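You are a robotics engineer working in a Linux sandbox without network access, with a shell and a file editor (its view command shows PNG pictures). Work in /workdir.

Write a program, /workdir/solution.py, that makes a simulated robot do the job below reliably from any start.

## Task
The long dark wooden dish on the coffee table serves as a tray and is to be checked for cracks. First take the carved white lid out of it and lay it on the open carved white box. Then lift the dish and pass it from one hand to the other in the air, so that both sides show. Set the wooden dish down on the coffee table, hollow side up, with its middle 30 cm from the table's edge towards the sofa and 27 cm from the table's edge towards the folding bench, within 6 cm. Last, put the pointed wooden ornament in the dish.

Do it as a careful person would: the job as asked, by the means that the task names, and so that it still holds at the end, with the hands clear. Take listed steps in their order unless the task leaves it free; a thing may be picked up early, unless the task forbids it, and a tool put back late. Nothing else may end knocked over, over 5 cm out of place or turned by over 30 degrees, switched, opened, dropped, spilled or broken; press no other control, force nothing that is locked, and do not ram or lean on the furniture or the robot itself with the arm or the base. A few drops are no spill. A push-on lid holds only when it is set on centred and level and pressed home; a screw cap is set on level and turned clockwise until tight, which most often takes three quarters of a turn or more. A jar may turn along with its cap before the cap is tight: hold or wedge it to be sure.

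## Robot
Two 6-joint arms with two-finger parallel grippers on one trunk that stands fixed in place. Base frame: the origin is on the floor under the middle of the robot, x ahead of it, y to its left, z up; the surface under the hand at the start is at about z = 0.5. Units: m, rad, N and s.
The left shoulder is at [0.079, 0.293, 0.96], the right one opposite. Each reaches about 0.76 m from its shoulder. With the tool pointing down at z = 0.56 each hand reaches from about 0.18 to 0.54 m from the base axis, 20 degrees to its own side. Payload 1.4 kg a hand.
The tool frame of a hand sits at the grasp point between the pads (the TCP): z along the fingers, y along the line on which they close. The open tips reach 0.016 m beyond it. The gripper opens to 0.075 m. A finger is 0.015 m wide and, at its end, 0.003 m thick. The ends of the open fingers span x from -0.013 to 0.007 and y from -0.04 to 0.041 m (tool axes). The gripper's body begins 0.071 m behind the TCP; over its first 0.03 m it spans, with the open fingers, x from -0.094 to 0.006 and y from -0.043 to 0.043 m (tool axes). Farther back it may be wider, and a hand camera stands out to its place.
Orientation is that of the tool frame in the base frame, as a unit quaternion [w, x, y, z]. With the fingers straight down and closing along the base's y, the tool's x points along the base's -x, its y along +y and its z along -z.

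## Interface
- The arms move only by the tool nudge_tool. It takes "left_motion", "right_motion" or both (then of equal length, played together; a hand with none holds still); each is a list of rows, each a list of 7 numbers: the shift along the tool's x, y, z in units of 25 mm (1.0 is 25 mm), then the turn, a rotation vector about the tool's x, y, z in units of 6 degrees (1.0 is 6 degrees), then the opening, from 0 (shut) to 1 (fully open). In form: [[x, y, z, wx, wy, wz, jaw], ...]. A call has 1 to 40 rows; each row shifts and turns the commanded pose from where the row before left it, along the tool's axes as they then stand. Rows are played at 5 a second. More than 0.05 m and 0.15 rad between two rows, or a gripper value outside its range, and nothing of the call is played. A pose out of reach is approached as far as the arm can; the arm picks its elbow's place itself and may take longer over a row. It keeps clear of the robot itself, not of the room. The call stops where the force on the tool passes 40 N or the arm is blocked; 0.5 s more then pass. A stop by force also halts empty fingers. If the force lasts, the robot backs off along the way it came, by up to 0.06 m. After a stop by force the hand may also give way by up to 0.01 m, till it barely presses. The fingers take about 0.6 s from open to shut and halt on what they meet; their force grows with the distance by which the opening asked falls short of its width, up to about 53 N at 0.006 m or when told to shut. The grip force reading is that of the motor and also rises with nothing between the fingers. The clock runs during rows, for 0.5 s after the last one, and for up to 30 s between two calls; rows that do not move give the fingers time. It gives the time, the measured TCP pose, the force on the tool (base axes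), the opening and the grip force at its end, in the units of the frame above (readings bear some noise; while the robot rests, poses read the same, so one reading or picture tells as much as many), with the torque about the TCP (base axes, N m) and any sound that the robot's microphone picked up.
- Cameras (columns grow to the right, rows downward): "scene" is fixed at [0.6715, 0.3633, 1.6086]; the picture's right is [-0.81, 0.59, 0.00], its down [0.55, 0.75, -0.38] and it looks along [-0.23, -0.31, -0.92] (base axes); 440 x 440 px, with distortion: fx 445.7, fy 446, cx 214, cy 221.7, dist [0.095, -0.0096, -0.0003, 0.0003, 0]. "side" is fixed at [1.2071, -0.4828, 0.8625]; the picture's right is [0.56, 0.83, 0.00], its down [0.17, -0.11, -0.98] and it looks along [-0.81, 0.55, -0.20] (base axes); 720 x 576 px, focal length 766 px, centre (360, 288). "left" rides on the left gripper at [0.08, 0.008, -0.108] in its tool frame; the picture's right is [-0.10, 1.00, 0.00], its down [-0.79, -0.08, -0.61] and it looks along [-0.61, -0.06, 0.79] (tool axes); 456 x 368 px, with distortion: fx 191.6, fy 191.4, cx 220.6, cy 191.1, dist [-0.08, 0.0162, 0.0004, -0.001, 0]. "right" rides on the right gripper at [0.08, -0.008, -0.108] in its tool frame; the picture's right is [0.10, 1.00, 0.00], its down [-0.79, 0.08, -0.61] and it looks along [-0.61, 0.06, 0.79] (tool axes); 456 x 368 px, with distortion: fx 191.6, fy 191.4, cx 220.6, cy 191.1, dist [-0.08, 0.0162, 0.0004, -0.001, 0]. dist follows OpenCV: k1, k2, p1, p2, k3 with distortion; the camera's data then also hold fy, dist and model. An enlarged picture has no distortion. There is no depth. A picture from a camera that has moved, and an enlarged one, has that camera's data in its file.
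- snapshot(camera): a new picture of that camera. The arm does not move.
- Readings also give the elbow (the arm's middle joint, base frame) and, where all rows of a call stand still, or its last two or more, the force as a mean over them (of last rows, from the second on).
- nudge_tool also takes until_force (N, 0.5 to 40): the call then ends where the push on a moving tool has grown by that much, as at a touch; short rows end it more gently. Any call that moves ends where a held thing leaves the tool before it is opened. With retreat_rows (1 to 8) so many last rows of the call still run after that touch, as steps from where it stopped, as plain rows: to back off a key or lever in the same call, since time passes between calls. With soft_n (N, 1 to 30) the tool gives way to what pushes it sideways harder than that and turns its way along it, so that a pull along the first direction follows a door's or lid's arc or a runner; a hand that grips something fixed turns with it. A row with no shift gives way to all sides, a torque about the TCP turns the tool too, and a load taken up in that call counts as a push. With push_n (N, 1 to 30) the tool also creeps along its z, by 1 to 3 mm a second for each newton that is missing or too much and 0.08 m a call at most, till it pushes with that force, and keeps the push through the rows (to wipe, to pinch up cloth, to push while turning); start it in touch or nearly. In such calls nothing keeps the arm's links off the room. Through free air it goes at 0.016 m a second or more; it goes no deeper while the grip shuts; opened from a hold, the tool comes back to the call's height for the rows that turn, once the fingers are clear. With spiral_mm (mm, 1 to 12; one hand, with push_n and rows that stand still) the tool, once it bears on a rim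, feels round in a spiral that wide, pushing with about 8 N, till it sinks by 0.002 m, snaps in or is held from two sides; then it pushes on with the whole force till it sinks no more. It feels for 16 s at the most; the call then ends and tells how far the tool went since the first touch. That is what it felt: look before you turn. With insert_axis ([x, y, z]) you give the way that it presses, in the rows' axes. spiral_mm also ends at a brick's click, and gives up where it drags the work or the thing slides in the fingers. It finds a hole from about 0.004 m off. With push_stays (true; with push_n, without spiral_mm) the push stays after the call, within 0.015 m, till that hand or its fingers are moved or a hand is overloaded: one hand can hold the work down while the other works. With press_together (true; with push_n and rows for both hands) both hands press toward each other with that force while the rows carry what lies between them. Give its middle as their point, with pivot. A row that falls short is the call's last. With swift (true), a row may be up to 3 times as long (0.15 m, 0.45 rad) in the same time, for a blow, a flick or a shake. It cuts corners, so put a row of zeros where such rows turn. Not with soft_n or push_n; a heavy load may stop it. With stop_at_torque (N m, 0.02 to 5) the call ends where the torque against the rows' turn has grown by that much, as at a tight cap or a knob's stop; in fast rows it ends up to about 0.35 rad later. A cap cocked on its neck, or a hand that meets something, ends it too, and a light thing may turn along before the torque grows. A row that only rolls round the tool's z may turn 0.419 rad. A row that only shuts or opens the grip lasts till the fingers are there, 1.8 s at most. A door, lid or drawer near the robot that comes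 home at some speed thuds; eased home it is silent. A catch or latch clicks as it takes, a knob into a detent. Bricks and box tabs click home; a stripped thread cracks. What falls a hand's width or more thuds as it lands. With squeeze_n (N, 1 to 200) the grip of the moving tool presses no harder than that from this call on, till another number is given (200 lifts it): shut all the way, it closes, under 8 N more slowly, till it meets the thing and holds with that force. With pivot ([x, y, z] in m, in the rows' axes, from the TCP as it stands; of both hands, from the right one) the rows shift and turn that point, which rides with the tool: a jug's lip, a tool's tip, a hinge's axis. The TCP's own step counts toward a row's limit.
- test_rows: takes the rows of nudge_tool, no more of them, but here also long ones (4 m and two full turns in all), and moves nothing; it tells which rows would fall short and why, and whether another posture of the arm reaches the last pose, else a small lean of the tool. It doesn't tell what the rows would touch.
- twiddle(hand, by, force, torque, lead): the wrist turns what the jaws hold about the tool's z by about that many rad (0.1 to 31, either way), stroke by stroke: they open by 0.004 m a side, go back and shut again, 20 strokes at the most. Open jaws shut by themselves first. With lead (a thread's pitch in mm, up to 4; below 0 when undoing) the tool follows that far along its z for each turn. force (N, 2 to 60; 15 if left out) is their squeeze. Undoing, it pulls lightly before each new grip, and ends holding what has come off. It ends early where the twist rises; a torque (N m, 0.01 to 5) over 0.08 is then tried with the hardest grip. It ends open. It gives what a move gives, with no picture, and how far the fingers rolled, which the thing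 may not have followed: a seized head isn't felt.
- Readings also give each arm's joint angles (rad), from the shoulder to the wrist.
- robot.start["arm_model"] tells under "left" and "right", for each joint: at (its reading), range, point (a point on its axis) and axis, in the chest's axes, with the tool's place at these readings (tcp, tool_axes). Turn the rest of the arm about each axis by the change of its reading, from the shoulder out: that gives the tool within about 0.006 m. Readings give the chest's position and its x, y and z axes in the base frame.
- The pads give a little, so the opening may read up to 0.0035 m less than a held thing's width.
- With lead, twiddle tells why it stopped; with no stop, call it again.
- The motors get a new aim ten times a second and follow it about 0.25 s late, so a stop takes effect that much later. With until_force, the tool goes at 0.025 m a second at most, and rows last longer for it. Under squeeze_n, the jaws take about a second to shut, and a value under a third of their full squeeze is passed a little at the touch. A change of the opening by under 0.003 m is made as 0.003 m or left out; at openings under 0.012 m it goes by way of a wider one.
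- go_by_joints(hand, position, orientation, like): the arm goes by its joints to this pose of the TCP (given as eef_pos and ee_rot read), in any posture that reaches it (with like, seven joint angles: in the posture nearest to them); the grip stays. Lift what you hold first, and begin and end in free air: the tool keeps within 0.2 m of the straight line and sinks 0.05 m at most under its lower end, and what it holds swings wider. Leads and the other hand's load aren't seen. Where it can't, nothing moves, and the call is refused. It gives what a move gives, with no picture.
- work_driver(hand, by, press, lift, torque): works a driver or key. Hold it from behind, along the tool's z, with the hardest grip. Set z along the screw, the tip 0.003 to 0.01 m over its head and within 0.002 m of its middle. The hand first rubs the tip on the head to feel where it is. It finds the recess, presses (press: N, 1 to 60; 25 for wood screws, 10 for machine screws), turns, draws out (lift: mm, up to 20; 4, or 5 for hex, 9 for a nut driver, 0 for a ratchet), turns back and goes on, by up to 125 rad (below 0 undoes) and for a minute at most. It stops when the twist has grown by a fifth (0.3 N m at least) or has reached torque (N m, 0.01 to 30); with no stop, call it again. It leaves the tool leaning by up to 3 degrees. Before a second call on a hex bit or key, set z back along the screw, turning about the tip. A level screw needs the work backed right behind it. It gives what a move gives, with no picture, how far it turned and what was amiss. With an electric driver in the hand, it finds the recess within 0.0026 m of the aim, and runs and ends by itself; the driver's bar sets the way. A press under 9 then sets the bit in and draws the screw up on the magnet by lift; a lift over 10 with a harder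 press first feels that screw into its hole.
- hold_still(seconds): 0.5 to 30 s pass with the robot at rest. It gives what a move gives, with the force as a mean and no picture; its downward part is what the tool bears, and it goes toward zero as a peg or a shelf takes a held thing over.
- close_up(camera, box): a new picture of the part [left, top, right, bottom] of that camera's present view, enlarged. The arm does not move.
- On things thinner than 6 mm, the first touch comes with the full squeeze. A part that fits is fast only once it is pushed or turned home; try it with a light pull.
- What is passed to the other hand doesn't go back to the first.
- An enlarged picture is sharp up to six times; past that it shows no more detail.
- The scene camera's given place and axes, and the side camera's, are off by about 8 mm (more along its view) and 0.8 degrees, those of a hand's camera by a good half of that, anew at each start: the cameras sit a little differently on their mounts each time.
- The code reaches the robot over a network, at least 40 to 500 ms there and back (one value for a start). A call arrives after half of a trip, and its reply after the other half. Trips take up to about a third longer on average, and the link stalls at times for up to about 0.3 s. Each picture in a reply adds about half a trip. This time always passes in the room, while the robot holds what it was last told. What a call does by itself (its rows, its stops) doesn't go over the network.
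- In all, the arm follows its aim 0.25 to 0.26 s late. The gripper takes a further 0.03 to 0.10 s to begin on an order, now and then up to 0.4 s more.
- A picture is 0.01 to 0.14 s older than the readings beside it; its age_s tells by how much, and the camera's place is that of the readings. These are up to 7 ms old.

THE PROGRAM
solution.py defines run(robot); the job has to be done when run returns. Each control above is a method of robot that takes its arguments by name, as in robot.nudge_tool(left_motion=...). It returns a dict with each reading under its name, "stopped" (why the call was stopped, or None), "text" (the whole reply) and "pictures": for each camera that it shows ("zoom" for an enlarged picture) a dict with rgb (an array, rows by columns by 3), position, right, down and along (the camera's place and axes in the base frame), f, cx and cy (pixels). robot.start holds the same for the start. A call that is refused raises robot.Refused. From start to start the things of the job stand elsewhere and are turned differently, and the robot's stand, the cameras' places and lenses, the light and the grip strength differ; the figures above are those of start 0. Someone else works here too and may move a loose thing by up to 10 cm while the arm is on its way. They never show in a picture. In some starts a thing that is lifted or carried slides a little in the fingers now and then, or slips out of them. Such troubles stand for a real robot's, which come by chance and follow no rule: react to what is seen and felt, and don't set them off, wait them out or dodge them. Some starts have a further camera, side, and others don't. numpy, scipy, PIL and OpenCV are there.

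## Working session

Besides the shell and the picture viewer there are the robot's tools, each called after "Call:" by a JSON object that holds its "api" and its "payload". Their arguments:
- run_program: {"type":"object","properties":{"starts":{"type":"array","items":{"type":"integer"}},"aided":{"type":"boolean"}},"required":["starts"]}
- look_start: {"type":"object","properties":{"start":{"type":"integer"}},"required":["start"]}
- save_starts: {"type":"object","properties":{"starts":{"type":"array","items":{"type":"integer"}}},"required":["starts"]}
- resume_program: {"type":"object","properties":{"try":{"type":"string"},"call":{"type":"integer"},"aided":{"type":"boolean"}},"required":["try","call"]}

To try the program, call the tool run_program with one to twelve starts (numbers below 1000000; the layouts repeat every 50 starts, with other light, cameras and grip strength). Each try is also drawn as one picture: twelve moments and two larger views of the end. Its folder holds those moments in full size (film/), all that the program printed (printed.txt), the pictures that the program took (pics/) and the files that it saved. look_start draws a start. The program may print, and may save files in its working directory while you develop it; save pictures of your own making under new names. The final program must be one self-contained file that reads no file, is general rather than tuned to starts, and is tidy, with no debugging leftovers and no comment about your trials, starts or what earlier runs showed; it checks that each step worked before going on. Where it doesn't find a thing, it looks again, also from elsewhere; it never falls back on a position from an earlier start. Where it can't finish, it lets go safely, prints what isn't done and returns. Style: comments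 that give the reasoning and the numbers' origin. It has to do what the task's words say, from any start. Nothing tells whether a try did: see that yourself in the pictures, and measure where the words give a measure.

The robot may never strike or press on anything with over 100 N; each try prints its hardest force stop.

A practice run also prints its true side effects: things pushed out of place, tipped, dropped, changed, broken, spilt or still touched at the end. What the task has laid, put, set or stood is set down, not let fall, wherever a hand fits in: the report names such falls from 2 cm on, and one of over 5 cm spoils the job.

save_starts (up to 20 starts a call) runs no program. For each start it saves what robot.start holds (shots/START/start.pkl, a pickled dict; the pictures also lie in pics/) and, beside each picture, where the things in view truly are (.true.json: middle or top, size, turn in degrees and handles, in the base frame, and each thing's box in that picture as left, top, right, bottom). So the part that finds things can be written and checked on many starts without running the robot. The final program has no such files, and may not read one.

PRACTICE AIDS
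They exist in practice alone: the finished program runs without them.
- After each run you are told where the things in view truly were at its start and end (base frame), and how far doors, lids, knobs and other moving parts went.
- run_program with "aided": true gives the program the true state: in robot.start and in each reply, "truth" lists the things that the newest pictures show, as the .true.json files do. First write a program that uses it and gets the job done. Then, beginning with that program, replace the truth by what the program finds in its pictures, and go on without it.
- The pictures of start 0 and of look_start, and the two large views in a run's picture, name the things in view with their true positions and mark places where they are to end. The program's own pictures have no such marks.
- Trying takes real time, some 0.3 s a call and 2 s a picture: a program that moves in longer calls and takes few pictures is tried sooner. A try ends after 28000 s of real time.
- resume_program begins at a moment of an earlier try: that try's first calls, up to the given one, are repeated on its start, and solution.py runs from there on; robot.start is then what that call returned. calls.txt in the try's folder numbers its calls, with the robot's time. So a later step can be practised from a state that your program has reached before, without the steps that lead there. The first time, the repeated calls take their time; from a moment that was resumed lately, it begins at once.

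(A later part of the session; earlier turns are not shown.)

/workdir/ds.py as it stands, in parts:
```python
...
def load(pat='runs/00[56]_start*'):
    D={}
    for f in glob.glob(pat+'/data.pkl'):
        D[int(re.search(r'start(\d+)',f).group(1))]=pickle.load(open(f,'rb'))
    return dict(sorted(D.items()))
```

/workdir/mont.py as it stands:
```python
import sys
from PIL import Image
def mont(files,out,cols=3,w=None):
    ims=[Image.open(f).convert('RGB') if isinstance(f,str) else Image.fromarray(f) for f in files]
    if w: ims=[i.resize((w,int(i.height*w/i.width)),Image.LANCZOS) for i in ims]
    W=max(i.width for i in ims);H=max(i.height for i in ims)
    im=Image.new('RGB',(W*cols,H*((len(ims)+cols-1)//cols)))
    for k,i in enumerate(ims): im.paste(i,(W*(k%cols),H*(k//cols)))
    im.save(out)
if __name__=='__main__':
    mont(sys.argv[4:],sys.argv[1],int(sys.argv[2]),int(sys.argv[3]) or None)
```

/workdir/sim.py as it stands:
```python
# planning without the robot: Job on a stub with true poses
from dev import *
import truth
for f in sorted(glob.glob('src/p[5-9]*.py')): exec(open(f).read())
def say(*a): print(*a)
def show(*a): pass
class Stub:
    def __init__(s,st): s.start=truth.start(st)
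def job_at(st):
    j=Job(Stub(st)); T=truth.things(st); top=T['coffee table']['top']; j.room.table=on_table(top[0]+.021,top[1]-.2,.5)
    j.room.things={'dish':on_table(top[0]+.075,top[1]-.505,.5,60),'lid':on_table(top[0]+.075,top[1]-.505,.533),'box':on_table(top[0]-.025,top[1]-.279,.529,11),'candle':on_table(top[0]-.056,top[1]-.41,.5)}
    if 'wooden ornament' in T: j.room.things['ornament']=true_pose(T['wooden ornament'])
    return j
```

```bash
cd /workdir; for s in 3 19 34; do echo "=== $s"; sed -n '/STEP pass/,$p' runs/027_start$s/dbg.txt | grep -v "   settle\|   lower\|plan score" | cut -c1-200 | head -50; done
```

```text
=== 3
[42] STEP pass_dish
[42] dish plan [-189.1    4.4   66.8   89.3   76.    44.6] meet [ 580. -120.  730.   80.] second [20.  46.1] place [449.  262.8] 40 8
[43] right travel False 0 0
[45] right sees dish [ 1.3  0.  -1.5] [ 8.4 -9.1 10. ] 0.54 124
[45]    offset [ 8.2 -5.9 -5.5] skew [ 0.8  1.1 -1.4]
[47] right sees dish [0.8 0.  0.3] [-2.7  2.1  0. ] 0.45 125
[47]    offset [ 9.9 -6.1 -2.8] skew [ 1.4  0.7 -1.9]
[50] gap 0.0086 51.9
[52] right holds [ 7.  -3.7 -8.5 -1.1 -5.6  7.4] 0.63 122 0.0068
[52] right travel True 0 0
[54] right holds [-0.6  5.6  3.7 -4.7  3.8  2.2] 0.91 122 0.0068
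[56] left travel False 0 0.08
[59] left sees dish [ 3.4 -1.7 -3.4] [22.2 -7.1 20.1] 0.72 92
[59]    offset [-10.2  -8.9 -19.2] skew [-1.2 -1.8 -4.6]
[61] left sees dish [-1.5 -0.5  0.2] [-1.1 -1.6  2. ] 0.65 91
[61]    offset [ -8.6  -8.1 -19.5] skew [-2.  -1.9 -3.2]
[64] gap 0.0072 52.0
[67] right travel False 0.04 0
[70] left holds [-10.5 -13.2  11.5   5.2   5.7  -1.1] 0.93 122 0.0072
[70] show [399.  212.8 700.    0.    0.   40. ] 110
[70] left travel True 0.04 0.08
[72] SETBACK the left arm was stopped: out of reach
[73] left travel True 0 0.08
[76] left holds [ -1.4  -4.3 -12.4   4.6  -2.   -1.1] 0.84 116 0.0072
[94] left travel False 0.04 0
[97]   candle [ 373.1 -138.6  502.3    0.6   -0.6  -16.2] 0.85
[98]   dish [437.7 263.5 499.   -0.5  -0.2  41.8] 0.96
[99]   lid [400.4  -9.9 554.6  -0.1   0.2  11.5] 0.84
[99]   lid again [400.4  -9.8 555.9  -0.8   1.6  11.4] 0.85
[100]   ornament [586.2 156.9 498.9  -0.   -0.8 -92. ] [0.8  0.27 0.25] 0.85
[100] room candle [ 373. -139.  500.] -16 | box [403.  -8. 529.] 11 | ornament [586. 157. 499.] -92 | lid [400. -10. 556.] 11 | dish [438. 263. 500.] 42 | 
[100] STEP pass_dish
[100] SETBACK no end of the dish is within reach
[101]   candle [ 372.3 -137.9  502.8    0.9   -0.5    7.9] 0.85
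[102]   dish [ 438.2  263.2  500.8    0.3   -0.8 -138.2] 0.97
[103]   lid [400.4  -9.9 554.7  -0.1   0.2  11.5] 0.84
[103]   lid again [400.4  -9.8 555.9  -0.8   1.6  11.4] 0.85
[104]   ornament [586.3 156.9 498.9  -0.   -0.8 -92.1] [0.79 0.26 0.23] 0.85
[104] room candle [ 372. -138.  500.] 8 | box [403.  -8. 529.] 11 | ornament [586. 157. 499.] -92 | lid [400. -10. 556.] 11 | dish [438. 263. 500.] -138 | 
[104] STEP pass_dish
[104] SETBACK no end of the dish is within reach
[105]   candle [ 372.5 -138.4  501.9    0.8   -0.5  -11.3] 0.85
[106]   dish [438.2 263.3 500.9  -0.6  -0.3  41.8] 0.97
[107]   lid [400.4  -9.9 554.6  -0.2   0.2  11.5] 0.84
[107]   lid again [400.4  -9.8 555.9  -0.9   1.6  11.4] 0.85
[108]   ornament [586.2 156.9 499.   -0.   -0.8 -91.9] [0.78 0.22 0.28] 0.85
[108] room candle [ 372. -138.  500.] -11 | box [403.  -8. 529.] 11 | ornament [586. 157. 499.] -92 | lid [400. -10. 556.] 11 | dish [438. 263. 500.] 42 | 
[108] STEP pass_dish
[108] SETBACK no end of the dish is within reach
[109]   candle [ 372.1 -138.   502.6    0.9   -0.4    9. ] 0.84
=== 19
[45] STEP pass_dish
[45] dish plan [-190.2    5.    67.2   85.9   85.9   56.8] meet [ 580. -120.  730.   50.] second [-3.4 44. ] place [446.9 334.4] 20 8
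[46] right travel False 0 0
[48] right sees dish [ 1.9 -0.5 -1.8] [22.7 -6.3 10.8] 0.64 108
[48]    offset [-6.1 10.2 -2.2] skew [ 1.9  1.4 -1.2]
[50] right sees dish [0.6 0.  0.3] [-5.6  0.9  4.4] 0.54 120
[50]    offset [-1.7 10.9 -4.5] skew [ 2.4  1.  -1.4]
[53] gap 0.0097 56.6
[55] right holds [-6.   3.9 -6.7 -3.8 -2.1  4.5] 0.88 120 0.0097
[55] right travel True 0 0
[57] right holds [-4.2  0.5  0.7 -2.2 -2.7  1.6] 0.91 120 0.0097
[59] left travel False 0 0
[61] left sees dish [ 6.3 -0.2  0. ] [  5.5   4.1 -18.5] 0.63 80
[61]    offset [ 3.4 14.3 13.8] skew [ 1.1  1.5 -6. ]
[63] left sees dish [ 0.4 -0.2  0.4] [ 5.2  5.1 -0.3] 0.60 92
[63]    offset [-1.5 10.1 14.2] skew [ 1.1  1.9 -6.3]
[66] gap 0.0086 56.9
[69] right travel False 0.04 0
[72] left holds [-0.9  2.8 -4.2  6.8 -1.9 -2.4] 0.88 120 0.0082
[72] show [446.9 284.4 700.   -0.    0.   20. ] 110
[72] left travel True 0.04 0.08
[74] SETBACK the left arm was stopped: out of reach
[75] left travel True 0 0.13
[76] SETBACK the left arm was stopped: out of reach
[77] left travel True 0 0.13
[80] left holds [-6.2 -1.8 21.8 -0.8 -0.9  1. ] 0.87 124 0.007
[93] left travel False 0.04 0
[96]   candle [370.  -70.3 502.2   0.9  -1.   12.2] 0.86
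[97]   dish [439.6 323.2 506.7  -0.4  -0.1  22. ] 0.92
[98]   lid [399.3  59.6 553.7   0.3   0.1  10.4] 0.80
[98]   lid again [399.8  59.4 555.8   1.9   0.1  10.3] 0.81
[99]   ornament [391.5 176.3 497.8   1.1   0.2  46.2] [0.66 0.42 0.37] 0.74
[99] room candle [370. -70. 500.] 12 | box [401.  60. 529.] 10 | ornament [392. 176. 498.] 46 | lid [400.  59. 556.] 10 | dish [439. 326. 500.] 22 | 
[99] STEP pass_dish
[99] SETBACK no end of the dish is within reach
[100]   candle [370.  -70.3 502.3   0.9  -1.   12.2] 0.86
[101]   dish [439.  325.2 502.7  -0.1  -0.   22. ] 0.93
[102]   lid [399.3  59.6 553.6   0.4   0.1  10.5] 0.81
[102]   lid again [399.8  59.4 555.7   2.   -0.   10.3] 0.81
[103]   ornament [391.6 176.3 497.9   1.1   0.2  46.2] [0.65 0.39 0.36] 0.74
[103] room candle [370. -70. 500.] 12 | box [401.  60. 529.] 10 | ornament [392. 176. 498.] 46 | lid [400.  59. 556.] 10 | dish [439. 326. 500.] 22 | 
[103] STEP pass_dish
[103] SETBACK no end of the dish is within reach
[104]   candle [370.4 -70.3 502.5   0.9  -1.1  11.7] 0.86
[105]   dish [439.  325.2 502.6  -0.1  -0.   22. ] 0.94
[106]   lid [399.3  59.6 553.6   0.4   0.1  10.5] 0.81
[106]   lid again [399.8  59.4 555.7   1.9   0.   10.3] 0.81
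[107]   ornament [391.6 176.2 497.9   1.1   0.2  46.3] [0.66 0.39 0.36] 0.75
[107] room candle [370. -70. 500.] 12 | box [401.  60. 529.] 10 | ornament [392. 176. 498.] 46 | lid [400.  59. 556.] 10 | dish [439. 326. 500.] 22 | 
[107] STEP pass_dish
=== 34
[42] STEP pass_dish
[42] dish plan [-189.1    4.4   66.8   89.3   76.    44.6] meet [580. -60. 730.  60.] second [-3.4 44. ] place [489.  271.8] 10 8
[43] right travel False 0 0
[45] right sees dish [-1.6  0.4  0.6] [  1.9 -17.3  -4.9] 0.47 123
[45]    offset [-6.2 -2.6 -1.3] skew [-1.3 -0.4  1. ]
[47] right sees dish [ 0.6 -0.4  0.1] [0.3 0.5 0.1] 0.38 121
[47]    offset [-6.2 -2.   1.4] skew [-0.6 -0.4  0.9]
[50] gap 0.0076 59.5
[52] right holds [ 1.6 -2.4 -7.1 -1.3 -4.   6.5] 0.68 122 0.0076
[52] right travel True 0.04 0
[55] right holds [-6.2  0.5  0.4 -3.8  1.9  2.1] 0.88 122 0.0076
[57] left travel False 0 0
[59] left sees dish [3.4 6.6 3.1] [-14.   52.9 -22.5] 0.38 78
[59]    offset [ -4.9 -55.   10.9] skew [ 7.1  2.9 -2.4]
[61] left sees dish [-0.  -1.2  0. ] [ 1.6 -2.6 10.3] 0.14 79
[61] SETBACK the dish is not seen where it was
[63] left travel False 0 0
[64] SETBACK the right arm has no free way
[65] SETBACK the right arm has no free way
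[66] SETBACK the right arm has no free way
[67] SETBACK the right arm has no free way
[68] SETBACK the right arm has no free way
[69] SETBACK the right arm has no free way
[70] SETBACK the right arm has no free way
[71] SETBACK the right arm has no free way
[72] SETBACK the right arm has no free way
[73] SETBACK the right arm has no free way
[74] SETBACK the right arm has no free way
[75] SETBACK the right arm has no free way
[75] end time [131.4]
```

```bash
cd /workdir; cat src/p6_room.py; cat z_debug.py 2>/dev/null || cat src/z_debug.py
```

```text
# --------------------------------------------------------------------------------------
# What is on the table, as the fixed camera sees it.
# --------------------------------------------------------------------------------------

def outside_block(own, half_x, half_y, high):
    beyond = np.abs(own - (0, 0, high / 2)) - (half_x, half_y, high / 2)
    return np.linalg.norm(np.maximum(beyond, 0), axis=1) + np.minimum(beyond.max(axis=1), 0)


def onto_dish(own):
    """The points of the dish's hollow side that lie nearest under or over these."""
    x = np.clip(own[:, 0], -DISH_HALF, DISH_HALF)
    y = np.clip(own[:, 1], -dish_half_width(x), dish_half_width(x))
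    return np.column_stack([x, y, dish_surface(x, y)])


def outside_dish(own):
    return np.minimum(np.linalg.norm(own - onto_dish(own) + Z * DISH_WALL / 2, axis=1) - DISH_WALL / 2,
                      outside_block(own, 0.056, 0.037, 0.02))


def outside_candle(own):
    radius = np.interp(own[:, 2], (0.085, 0.105), (CANDLE_RADIUS, 0.041))  # the jar has a neck
    return np.maximum(np.hypot(own[:, 0], own[:, 1]) - radius, own[:, 2] - CANDLE_HIGH)


# How far points, given in a thing's frame, are from it.
OUTSIDE = {
    "candle": outside_candle,
    "box": lambda own: np.minimum(outside_block(own + BOX_FOOT * Z, 0.053, 0.053, 0.047),
                                  outside_block(own, BOX_HALF, BOX_HALF, BOX_HIGH + LID_HIGH)),
    "dish": outside_dish,
    "ornament": lambda own: outside_block(own, 0.036, ORNAMENT_HALF, 0.142),
}


SHAPES = {"candle": CANDLE, "dish": DISH, "lid": LID, "box": BOX, "ornament": ORNAMENT}
# The ornament on a level floor, its middle over the origin: upright, or on either face.
ORNAMENT_RESTS = [np.eye(4)] + [pose((0, 0.065 * side, ORNAMENT_HALF), turn(X, 90 * side)) for side in (1, -1)]


def levelled(T, z):
    return on_table(T[0, 3], T[1, 3], z, heading(T))


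def at_level(T, eye, z):
    """A pose set level at a height, where the line of sight from `eye` meets it."""
    ray = T[:3, 3] - eye
    return levelled(shifted(T, ray * (z - T[2, 3]) / ray[2]), z)


def level_distance(A, B):
    return np.linalg.norm(A[:2, 3] - B[:2, 3])


def over_dish(own, margin=0.0):
    """Which points, given in the dish's frame, lie within its outline."""
    x, y = np.abs(own[:, :2]).T
    return (x < DISH_HALF + margin) & (y < dish_half_width(x) + margin)


class FixedCamera:
    """The camera over the table. The table's top is level and its height is known, which
    corrects the camera's stated place in all but a shift along the table."""

    def __init__(self, link):
        self.link, self.whole, self.correction = link, None, np.eye(4)

    def find_table(self):
        self.whole = self.link.picture("scene")
        found = find_table(self.whole)
        say("table", six(found.T), f"{found.share:.2f}")  #DBG
        if found.share < 0.3:
            raise Setback("the table is not found")
        table = levelled(found.T, TABLE_Z)
        self.correction = table @ inv(found.T)
        self.whole = self.whole.placed(self.correction @ self.whole.camera)
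        return table

    def look(self, point=None, half=0.0):
        view = self.link.picture("scene", None if point is None else frame_on(self.whole, point, half))
        return view.placed(self.correction @ view.camera)


class Room:
    """The poses of the things. They count in the fixed camera's frame, which is up to
    25 mm off the robot's; each arm learns its own offset from what its camera sees."""

    def __init__(self):
        self.table, self.things = None, {}

    def clearance(self, points, radii=0.0, skip=()):
        gaps = [OUTSIDE[name](apply(inv(T), points)) for name, T in self.things.items()
                if name in OUTSIDE and name not in skip]
        if "table" not in skip:
            gaps.append(points[:, 2] - TABLE_Z)
        return np.min(np.min(gaps, axis=0) - radii)

    def search(self, look, names):
        """Find these things anew in the views that `look` gives, and return the missing
        ones. Those keep their last pose, as something to stay clear of."""
        whole, missing = look(), []
        for name in names:
            T = getattr(self, f"_find_{name}")(look, whole)
            if T is None:
                missing.append(name)
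            else:
                self.things[name] = T
        say_room(self, missing)  #DBG
        return missing

    def _sightings(self, look, whole, name, height, step, full, pixel, enough):
        """Where a level thing shows, with the enlarged view that it shows in. Its last
        place is tried first, then the likely ones in the whole view."""
        shape, level = SHAPES[name], on_table(0, 0, TABLE_Z + height)

        def guesses():
            if name in self.things:
                yield levelled(self.things[name], min(self.things[name][2, 3], TABLE_Z + 0.055))
            yield from candidates(whole, self.table, shape, level, step, full, pixel)

        for T in guesses():
            view = look(apply(T, shape.middle), shape.radius + 0.04)
            found = settle_on(view, shape, spun(T, step, full), 0.015, pixel / 2, STANDING)
            say(" ", name, six(found.T), f"{found.share:.2f}")  #DBG
            if found.share > enough:
                yield found.T, view

    def _find_candle(self, look, whole):
        poses = candidates(whole, self.table, CANDLE, on_table(0, 0, TABLE_Z), 90, 90, 0.004, 4)
        found = best_fit(whole, CANDLE, poses, STANDING, spans=(3, 2, 2))
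        say("  candle", six(found.T), f"{found.share:.2f}")  #DBG
        return levelled(found.T, TABLE_Z) if found.share > 0.3 else None

    def _find_dish(self, look, whole):
        for T, view in self._sightings(look, whole, "dish", 0.0, 5, 180, 0.005, 0.45):
            return at_level(T, view.eye, TABLE_Z)

    def _find_lid(self, look, whole):
        """It may lie aslant, so a rough match is put on its support and then fitted afresh."""
        for seen, view in self._sightings(look, whole, "lid", LID_IN_DISH, 10, 90, 0.0025, 0.22):
            T = at_level(seen, view.eye, TABLE_Z + BOX_FOOT + BOX_HIGH + LID_PLUG)
            if "box" not in self.things or level_distance(T, self.things["box"]) > BOX_HALF:
                T = at_level(seen, view.eye, TABLE_Z + LID_IN_DISH)
                T = raised(self._rested(LID, T, view.eye), LID_PLUG)
            poses = [T @ pose(R=turn(Z, angle)) for angle in range(-40, 50, 10)]
            found = settle_on(view, LID, poses, 0.01, 0.001, (0.01, 0.01, 0.001, 3, 3, 10))
            if found.share < 0.6:
                poses = [T @ pose(R=tilt @ turn(Z, angle)) for tilt in tilts(20) for angle in range(-40, 50, 10)]
                found = settle_on(view, LID, poses, 0.01, 0.001, (0.01, 0.01, 0.001, 8, 8, 10), keep=8)
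                T = found.T
            say("  lid again", six(found.T), f"{found.share:.2f}")  #DBG
            if found.share > 0.55:
                return pose(found.T[:3, 3], T[:3, :3] @ turn(Z, heading(inv(T) @ found.T)))

    def _find_box(self, look, whole):
        box, lid = self.things.get("box"), self.things.get("lid")
        if box is not None and lid is not None and level_distance(lid, box) < 2 * BOX_HALF:
            return box  # the lid hides it
        for T, view in self._sightings(look, whole, "box", BOX_FOOT, 10, 90, 0.0025, 0.55):
            if lid is None or level_distance(T, lid) > 2 * BOX_HALF:
                return at_level(T, view.eye, TABLE_Z + BOX_FOOT)

    def _find_ornament(self, look, whole):
        """The first yellow spot where its outline fits and has its colour within."""
        usual = np.median(seen_on(whole, TABLE, self.table, yellowness))
        for spot in yellow_spots(whole, self.table, usual):
            if "candle" in self.things and level_distance(pose(spot), self.things["candle"]) < 0.07:
                continue  # its wax is yellow too
            view, fits = look(spot, 0.13), []
            for rest in ORNAMENT_RESTS:
                poses = [on_table(*spot[:2], TABLE_Z + 0.01, yaw) @ rest for yaw in range(0, 360, 10)]
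                T = settle_on(view, ORNAMENT, poses, 0.07, 0.0015, STANDING, keep=8).T @ inv(rest)
                T = self._rested(ORNAMENT, levelled(T, T[2, 3]) @ rest, view.eye)
                loose = 0.5 if lean(T @ inv(rest)) < 0.5 else 5  # in the dish it may lean
                fits.append(best_fit(view, ORNAMENT, [T, T @ MIRRORED], (0.01, 0.01, 0.002, loose, loose, 10),
                                     pivot=apply(T, ORNAMENT.middle)))
            found = max(fits, key=lambda f: f.share)
            yellow = seen_on(view, ORNAMENT, found.T, yellowness) > usual + 0.025
            say("  ornament", six(found.T), np.array([f.share for f in fits]).round(2), round(yellow.sum() / (yellow.size + 1), 2))  #DBG
            show(view, ORNAMENT, found.T, "findornament")  #DBG
            if found.share > 0.45 and yellow.sum() > 0.25 * yellow.size and within_table(self.table, found.T[:3, 3]):
                return found.T

    def _rested(self, shape, T, eye):
        """A level pose, moved along the line of sight and tilted onto the dish or table."""
        heights = apply(T, shape.corners)[:, 2]
        feet = shape.corners[heights < heights.min() + 0.003]
        ray = apply(T, shape.middle) - eye
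        for _ in range(3):
            points, floor = apply(T, feet), np.full(len(feet), TABLE_Z)
            if "dish" in self.things:
                own = apply(inv(self.things["dish"]), points)
                if over_dish(own.mean(axis=0, keepdims=True))[0]:
                    floor += onto_dish(own)[:, 2]
            centre = points.mean(axis=0)
            basis = np.column_stack([(points - centre)[:, :2], np.ones(len(feet))])
            plane = np.linalg.lstsq(basis, floor - points[:, 2], rcond=None)[0]
            rise = plane[2] + np.max(floor - points[:, 2] - basis @ plane)
            slope = np.clip((plane[1], -plane[0], 0), -0.4, 0.4)
            T = shifted(about(centre, from_rotvec(slope)) @ T, ray * rise / ray[2])
        return T


import pickle, traceback, os
np.set_printoptions(precision=4,suppress=True,linewidth=170)
DBG={'n':0,'truth':{},'dir':'.','t':0}
def say(*a): print(f"[{DBG['n']}]",*a,file=open(DBG['dir']+'/dbg.txt','a'))
def six(T): return np.r_[T[:3,3]*1000,np.degrees(to_rotvec(T[:3,:3]))].round(1)
VIEWS=[]
def show(v,shape,T,tag,guess=None):
    VIEWS.append((DBG['n'],tag,v.rgb.astype(np.uint8),v.camera,v.K,v.valid,T,guess))
    im=np.clip(v.rgb*(110/max(v.rgb.mean(),30))*(0.6+0.4*v.valid[...,None]),0,255).astype(np.uint8)
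    for p in outline(v,shape,T)[1]: cv2.circle(im,tuple(int(a) for a in np.round(p*8)),7,(0,255,0),-1,shift=3)
    cv2.putText(im,f"{DBG['n']} {tag}",(4,16),0,0.55,(255,255,0),1)
    cv2.imwrite(f"{DBG['dir']}/d{DBG['n']:03d}_{tag}.jpg",im[...,::-1])
def say_room(room,missing):
    say('room',*[f"{n} {(T[:3,3]*1000).round()} {heading(T):.0f}{' lean %.0f'%lean(T) if lean(T)>1.5 else ''} |" for n,T in room.things.items()],'MISSING' if missing else '',*missing)
def name_of(shape): return {id(s):n for n,s in SHAPES.items()}.get(id(shape),'table')
SIDE=globals().get("SIDE",False)
def side_view(job,p,half):
    if SIDE:
        v=job.link.picture('side'if 'side' in job.link.robot.start['pictures'] else 'scene'); show(v.aimed(p,half,half/300),DISH,pose((0,0,-9)),'side')
        for n in ('wooden dish','wooden ornament'):
            if n in DBG['truth']: t=DBG['truth'][n]; say('   TRUTH',n,t['centre'],t['yaw'],'tilt',t['tilt'])
class Recorder:
    def __init__(s,robot): s.r=robot; s.start=robot.start; s.Refused=robot.Refused; s.log=[robot.start]
    def __getattr__(s,name):
        def call(**k):
            DBG['n']+=1
            r=getattr(s.r,name)(**k); s.log.append((name,k,r))
            for t in r.get('truth',[]): DBG['truth'][t['name']]=t
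            if r.get('stopped'): say('STOPPED',r['stopped'])
            if 'sound' in r.get('text','').lower() or 'hear' in r.get('text','').lower(): say('TEXT',[l for l in r['text'].splitlines() if 'sound' in l.lower() or 'hear' in l.lower()])
            return r
        return call
_run=run
def run(robot):
    rec=Recorder(robot)
    try:
        if 'RESUME' in globals():
            rec.start=pickle.load(open('/workdir/runs/'+RESUME[0]+'/rec.pkl','rb'))[0]; rec.log=[rec.start]
            job=Job(rec); job.link.readings=rec.hold_still(seconds=.5); job.passed=RESUME[1]
            for arm in job.arms: arm.aim=arm.read; arm.opening=min(1,arm.gap/JAW+0.002)
            print(RESUME[2](job) if len(RESUME)>2 else job.work())
        else: _run(rec)
    except Exception: say(traceback.format_exc())
    say('end time',[l[2]['time'] for l in rec.log[1:] if 'time' in l[2]][-1:])
    pickle.dump(VIEWS,open(DBG['dir']+'/views.pkl','wb'))
    if DBG['dir']=='.': pickle.dump(rec.log,open('rec.pkl','wb'))
```

```bash
cd /workdir; python mont.py v/a.jpg 3 520 runs/027_start34/d055_helddish.jpg runs/027_start34/d059_dish.jpg runs/027_start34/d061_dish.jpg runs/027_start3/d059_dish.jpg runs/027_start19/d061_dish.jpg runs/027_start19/d063_dish.jpg; cat t11.py; python - <<'E'
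import pickle,numpy as np
np.set_printoptions(precision=3,suppress=True,linewidth=170)
for run,calls in (('027_start3',(71,72)),('027_start19',(73,74,75,76))):
    L=pickle.load(open(f'/workdir/runs/{run}/rec.pkl','rb'))
    print(L[0]['arm_model']['left']['range'])
    for c in calls:
        n,k,r=L[c]
        print(run,c,n,[len(v) for v in k.values()],r['left_joint angles'],r['left_eef_pos'])
        print('   ',[l for l in r['text'].splitlines() if 'reach' in l])
E
```

```text
import sim
from sim import *
log=pickle.load(open(sys.argv[1]+'/rec.pkl','rb')); name=sys.argv[2]; a,b=map(int,sys.argv[3:5])
class S: start=log[0]
arm=Arm(Link(S),name); aim=arm.read
for i in range(1,min(b+1,len(log))):
    n,k,r=log[i]
    if n!='nudge_tool' or name+'_motion' not in k: continue
    for row in k[name+'_motion']: aim=aim@pose(np.array(row[:3])*.025,from_rotvec(np.radians(6)*np.array(row[3:6])))
    arm.link.readings=r
    if i>=a:
        q,_,sp=arm.linkage.solve(aim); qm=np.array(r[name+'_joint angles'])[arm.linkage.used]
        print(i,len(k[name+'_motion']),'aim',(aim[:3,3]*1000).round(1),'got',((arm.read-aim)[:3,3]*1000).round(1),'q',q.round(3),'dq',((qm-q)*1000).round(0),'spare',round(sp,4),r[name+'_wrist_force'],r['stopped'] or '')
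    if r['stopped']: aim=arm.read
[[-2.58309, 3.01942], [-1.53589, 2.05949], [0.0, 0.0], [0.03491, 3.05433], [-1.53589, 1.53589], [0.03491, 3.10669], [-2.05949, 2.05949]]
027_start3 71 nudge_tool [4] [0.695, 1.018, 0.0, 1.756, -0.74, 1.991, 1.536] [0.5433, -0.0668, 0.7811]
    []
027_start3 72 nudge_tool [23] [0.204, 0.864, 0.0, 2.539, -1.454, 1.251, 1.297] [0.4465, 0.1254, 0.7872]
    ['left hand out of reach, approached as far as the arm can: row 13 (row 13: joint 4 at its end (1 is at the shoulder); short by 0.013 m and 0.017 rad)']
[[-2.58309, 3.01942], [-1.53589, 2.05949], [0.0, 0.0], [0.03491, 3.05433], [-1.53589, 1.53589], [0.03491, 3.10669], [-2.05949, 2.05949]]
027_start19 73 nudge_tool [4] [0.796, 1.189, 0.0, 1.641, -0.812, 2.185, 1.499] [0.5278, -0.0932, 0.7392]
    []
027_start19 74 nudge_tool [25] [0.264, 0.991, 0.0, 2.414, -1.445, 1.421, 1.243] [0.4723, 0.1209, 0.7515]
    ['left hand out of reach, approached as far as the arm can: row 14 (row 14: joint 4 at its end (1 is at the shoulder); short by 0.027 m and 0.035 rad)']
027_start19 75 nudge_tool [1] [0.262, 0.991, 0.0, 2.414, -1.445, 1.421, 1.243] [0.4723, 0.1209, 0.7515]
    []
027_start19 76 nudge_tool [15] [0.171, 0.995, 0.0, 2.429, -1.456, 1.306, 1.197] [0.4707, 0.1446, 0.7506]
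    ['left hand out of reach, approached as far as the arm can: row 4 (row 4: joint 4 at its end (1 is at the shoulder); short by 0.018 m and 0.017 rad)']
```

View /workdir/v/a.jpg

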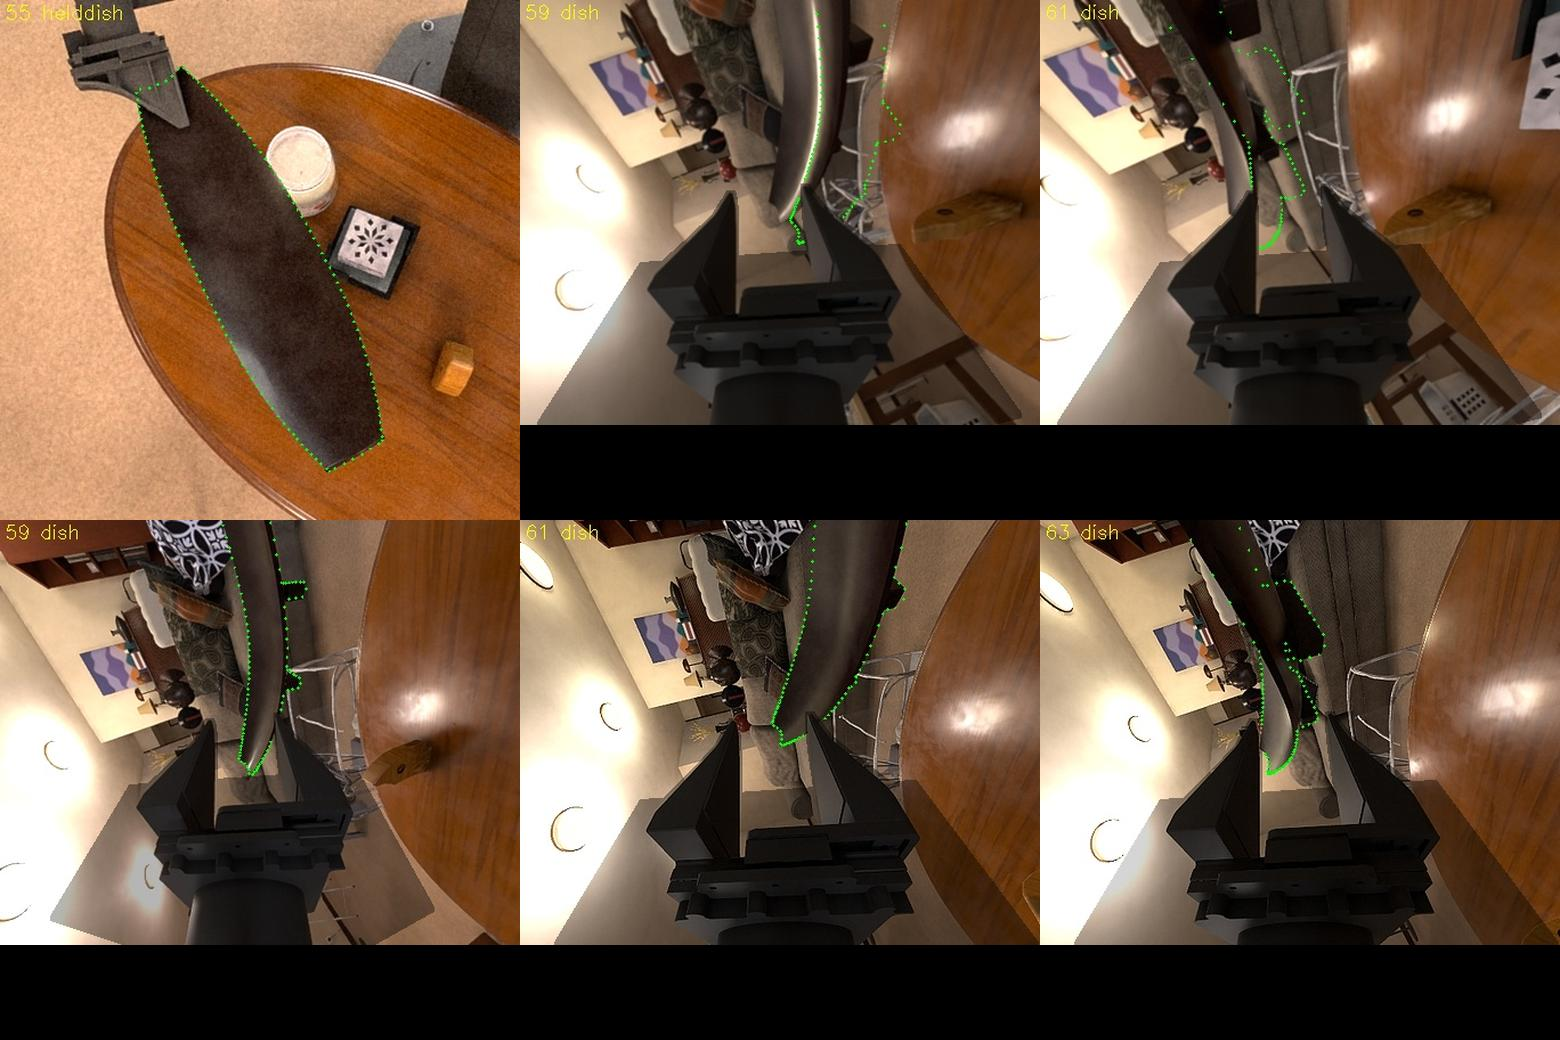

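```bash
cd /workdir; python t11.py runs/027_start3 left 70 76; python t11.py runs/027_start19 left 72 78; python - <<'E'
import pickle,glob,numpy as np
np.set_printoptions(precision=3,suppress=True,linewidth=170)
Q=[]
for f in glob.glob('/workdir/runs/02[47]_*/rec.pkl'):
    L=pickle.load(open(f,'rb'))
    for n,k,r in L[1:]:
        for a in ('left','right'):
            if a+'_joint angles' in r: Q.append(r[a+'_joint angles'])
Q=np.array(Q); print(Q.min(0),Q.max(0))
E
```

```text
71 4 aim [554.2 -75.9 819.4] got [-10.9   9.1 -38.3] q [ 0.696  0.985  1.75  -0.812  1.996  1.55 ] dq [ -1.  33.   6.  72.  -5. -14.] spare 0.1403 [3.8, -4.1, -9.0] 
72 23 aim [383.3 271.4 817.8] got [  63.2 -146.   -30.6] q [-0.455  0.806  2.601 -1.32   0.361  0.917] dq [ 659.   58.  -62. -134.  890.  380.] spare 0.3196 [1.1, -2.2, -10.1] 
73 1 aim [383.3 271.4 817.8] got [  63.1 -146.1  -30.5] q [-0.455  0.806  2.601 -1.32   0.361  0.917] dq [ 659.   58.  -62. -134.  889.  380.] spare 0.3196 [0.3, -0.2, -6.3] 
74 14 aim [431.2 450.3 686.8] got [  22.  -134.9   -3.5] q [-0.756  1.845  0.385  1.696  0.328 -1.016] dq [  300.  -637.  1650. -2522.   150.  1604.] spare 0.0014 [-1.4, -2.7, 1.5] 
75 6 aim [413.5 451.7 589.3] got [  14.1 -137.9    0.4] q [-0.776  2.076  0.24   1.561  0.401 -0.929] dq [  300.  -566.  1584. -2311.    82.  1392.] spare -0.024 [-2.4, -0.9, 0.2] 
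73 4 aim [ 541.  -101.2  776.7] got [-13.2   8.  -37.5] q [ 0.794  1.155  1.629 -0.869  2.198  1.511] dq [  2.  34.  12.  57. -13. -12.] spare 0.1194 [2.3, -3.3, -6.0] 
74 25 aim [438.2 309.  795.8] got [  34.1 -188.1  -44.3] q [-0.469  0.866  2.399 -1.184  0.473  0.842] dq [ 733.  125.   15. -261.  948.  401.] spare 0.2722 [1.9, -0.9, -6.8] 
75 1 aim [438.2 309.  795.8] got [  34.1 -188.1  -44.3] q [-0.469  0.866  2.399 -1.184  0.473  0.842] dq [ 731.  125.   15. -261.  948.  401.] spare 0.2722 [0.6, -0.6, -5.7] 
76 15 aim [468.  540.1 720. ] got [   2.7 -395.5   30.6] q [-0.844  1.785  0.241  1.695  0.33  -0.969] dq [ 1015.  -790.  2188. -3151.   976.  2166.] spare -0.0366 [0.8, -1.2, 0.0] 
77 1 aim [468.  540.1 720. ] got [   2.7 -395.5   30.6] q [-0.844  1.785  0.241  1.695  0.33  -0.969] dq [ 1015.  -790.  2188. -3151.   976.  2166.] spare -0.0366 [-0.3, -0.4, 1.1] 
78 14 aim [541.1 743.7 670.3] got [ -95.2 -392.2   29. ] q [-0.924  1.783  0.241  2.008  0.568 -1.423] dq [  392.  -692.  1914. -2863.   -11.  1894.] spare -0.2853 [-1.4, -2.2, -1.3] 
[-1.082  0.     0.     0.73  -1.482  0.284 -1.583] [1.29  1.791 0.    2.744 1.477 2.796 1.888]
```

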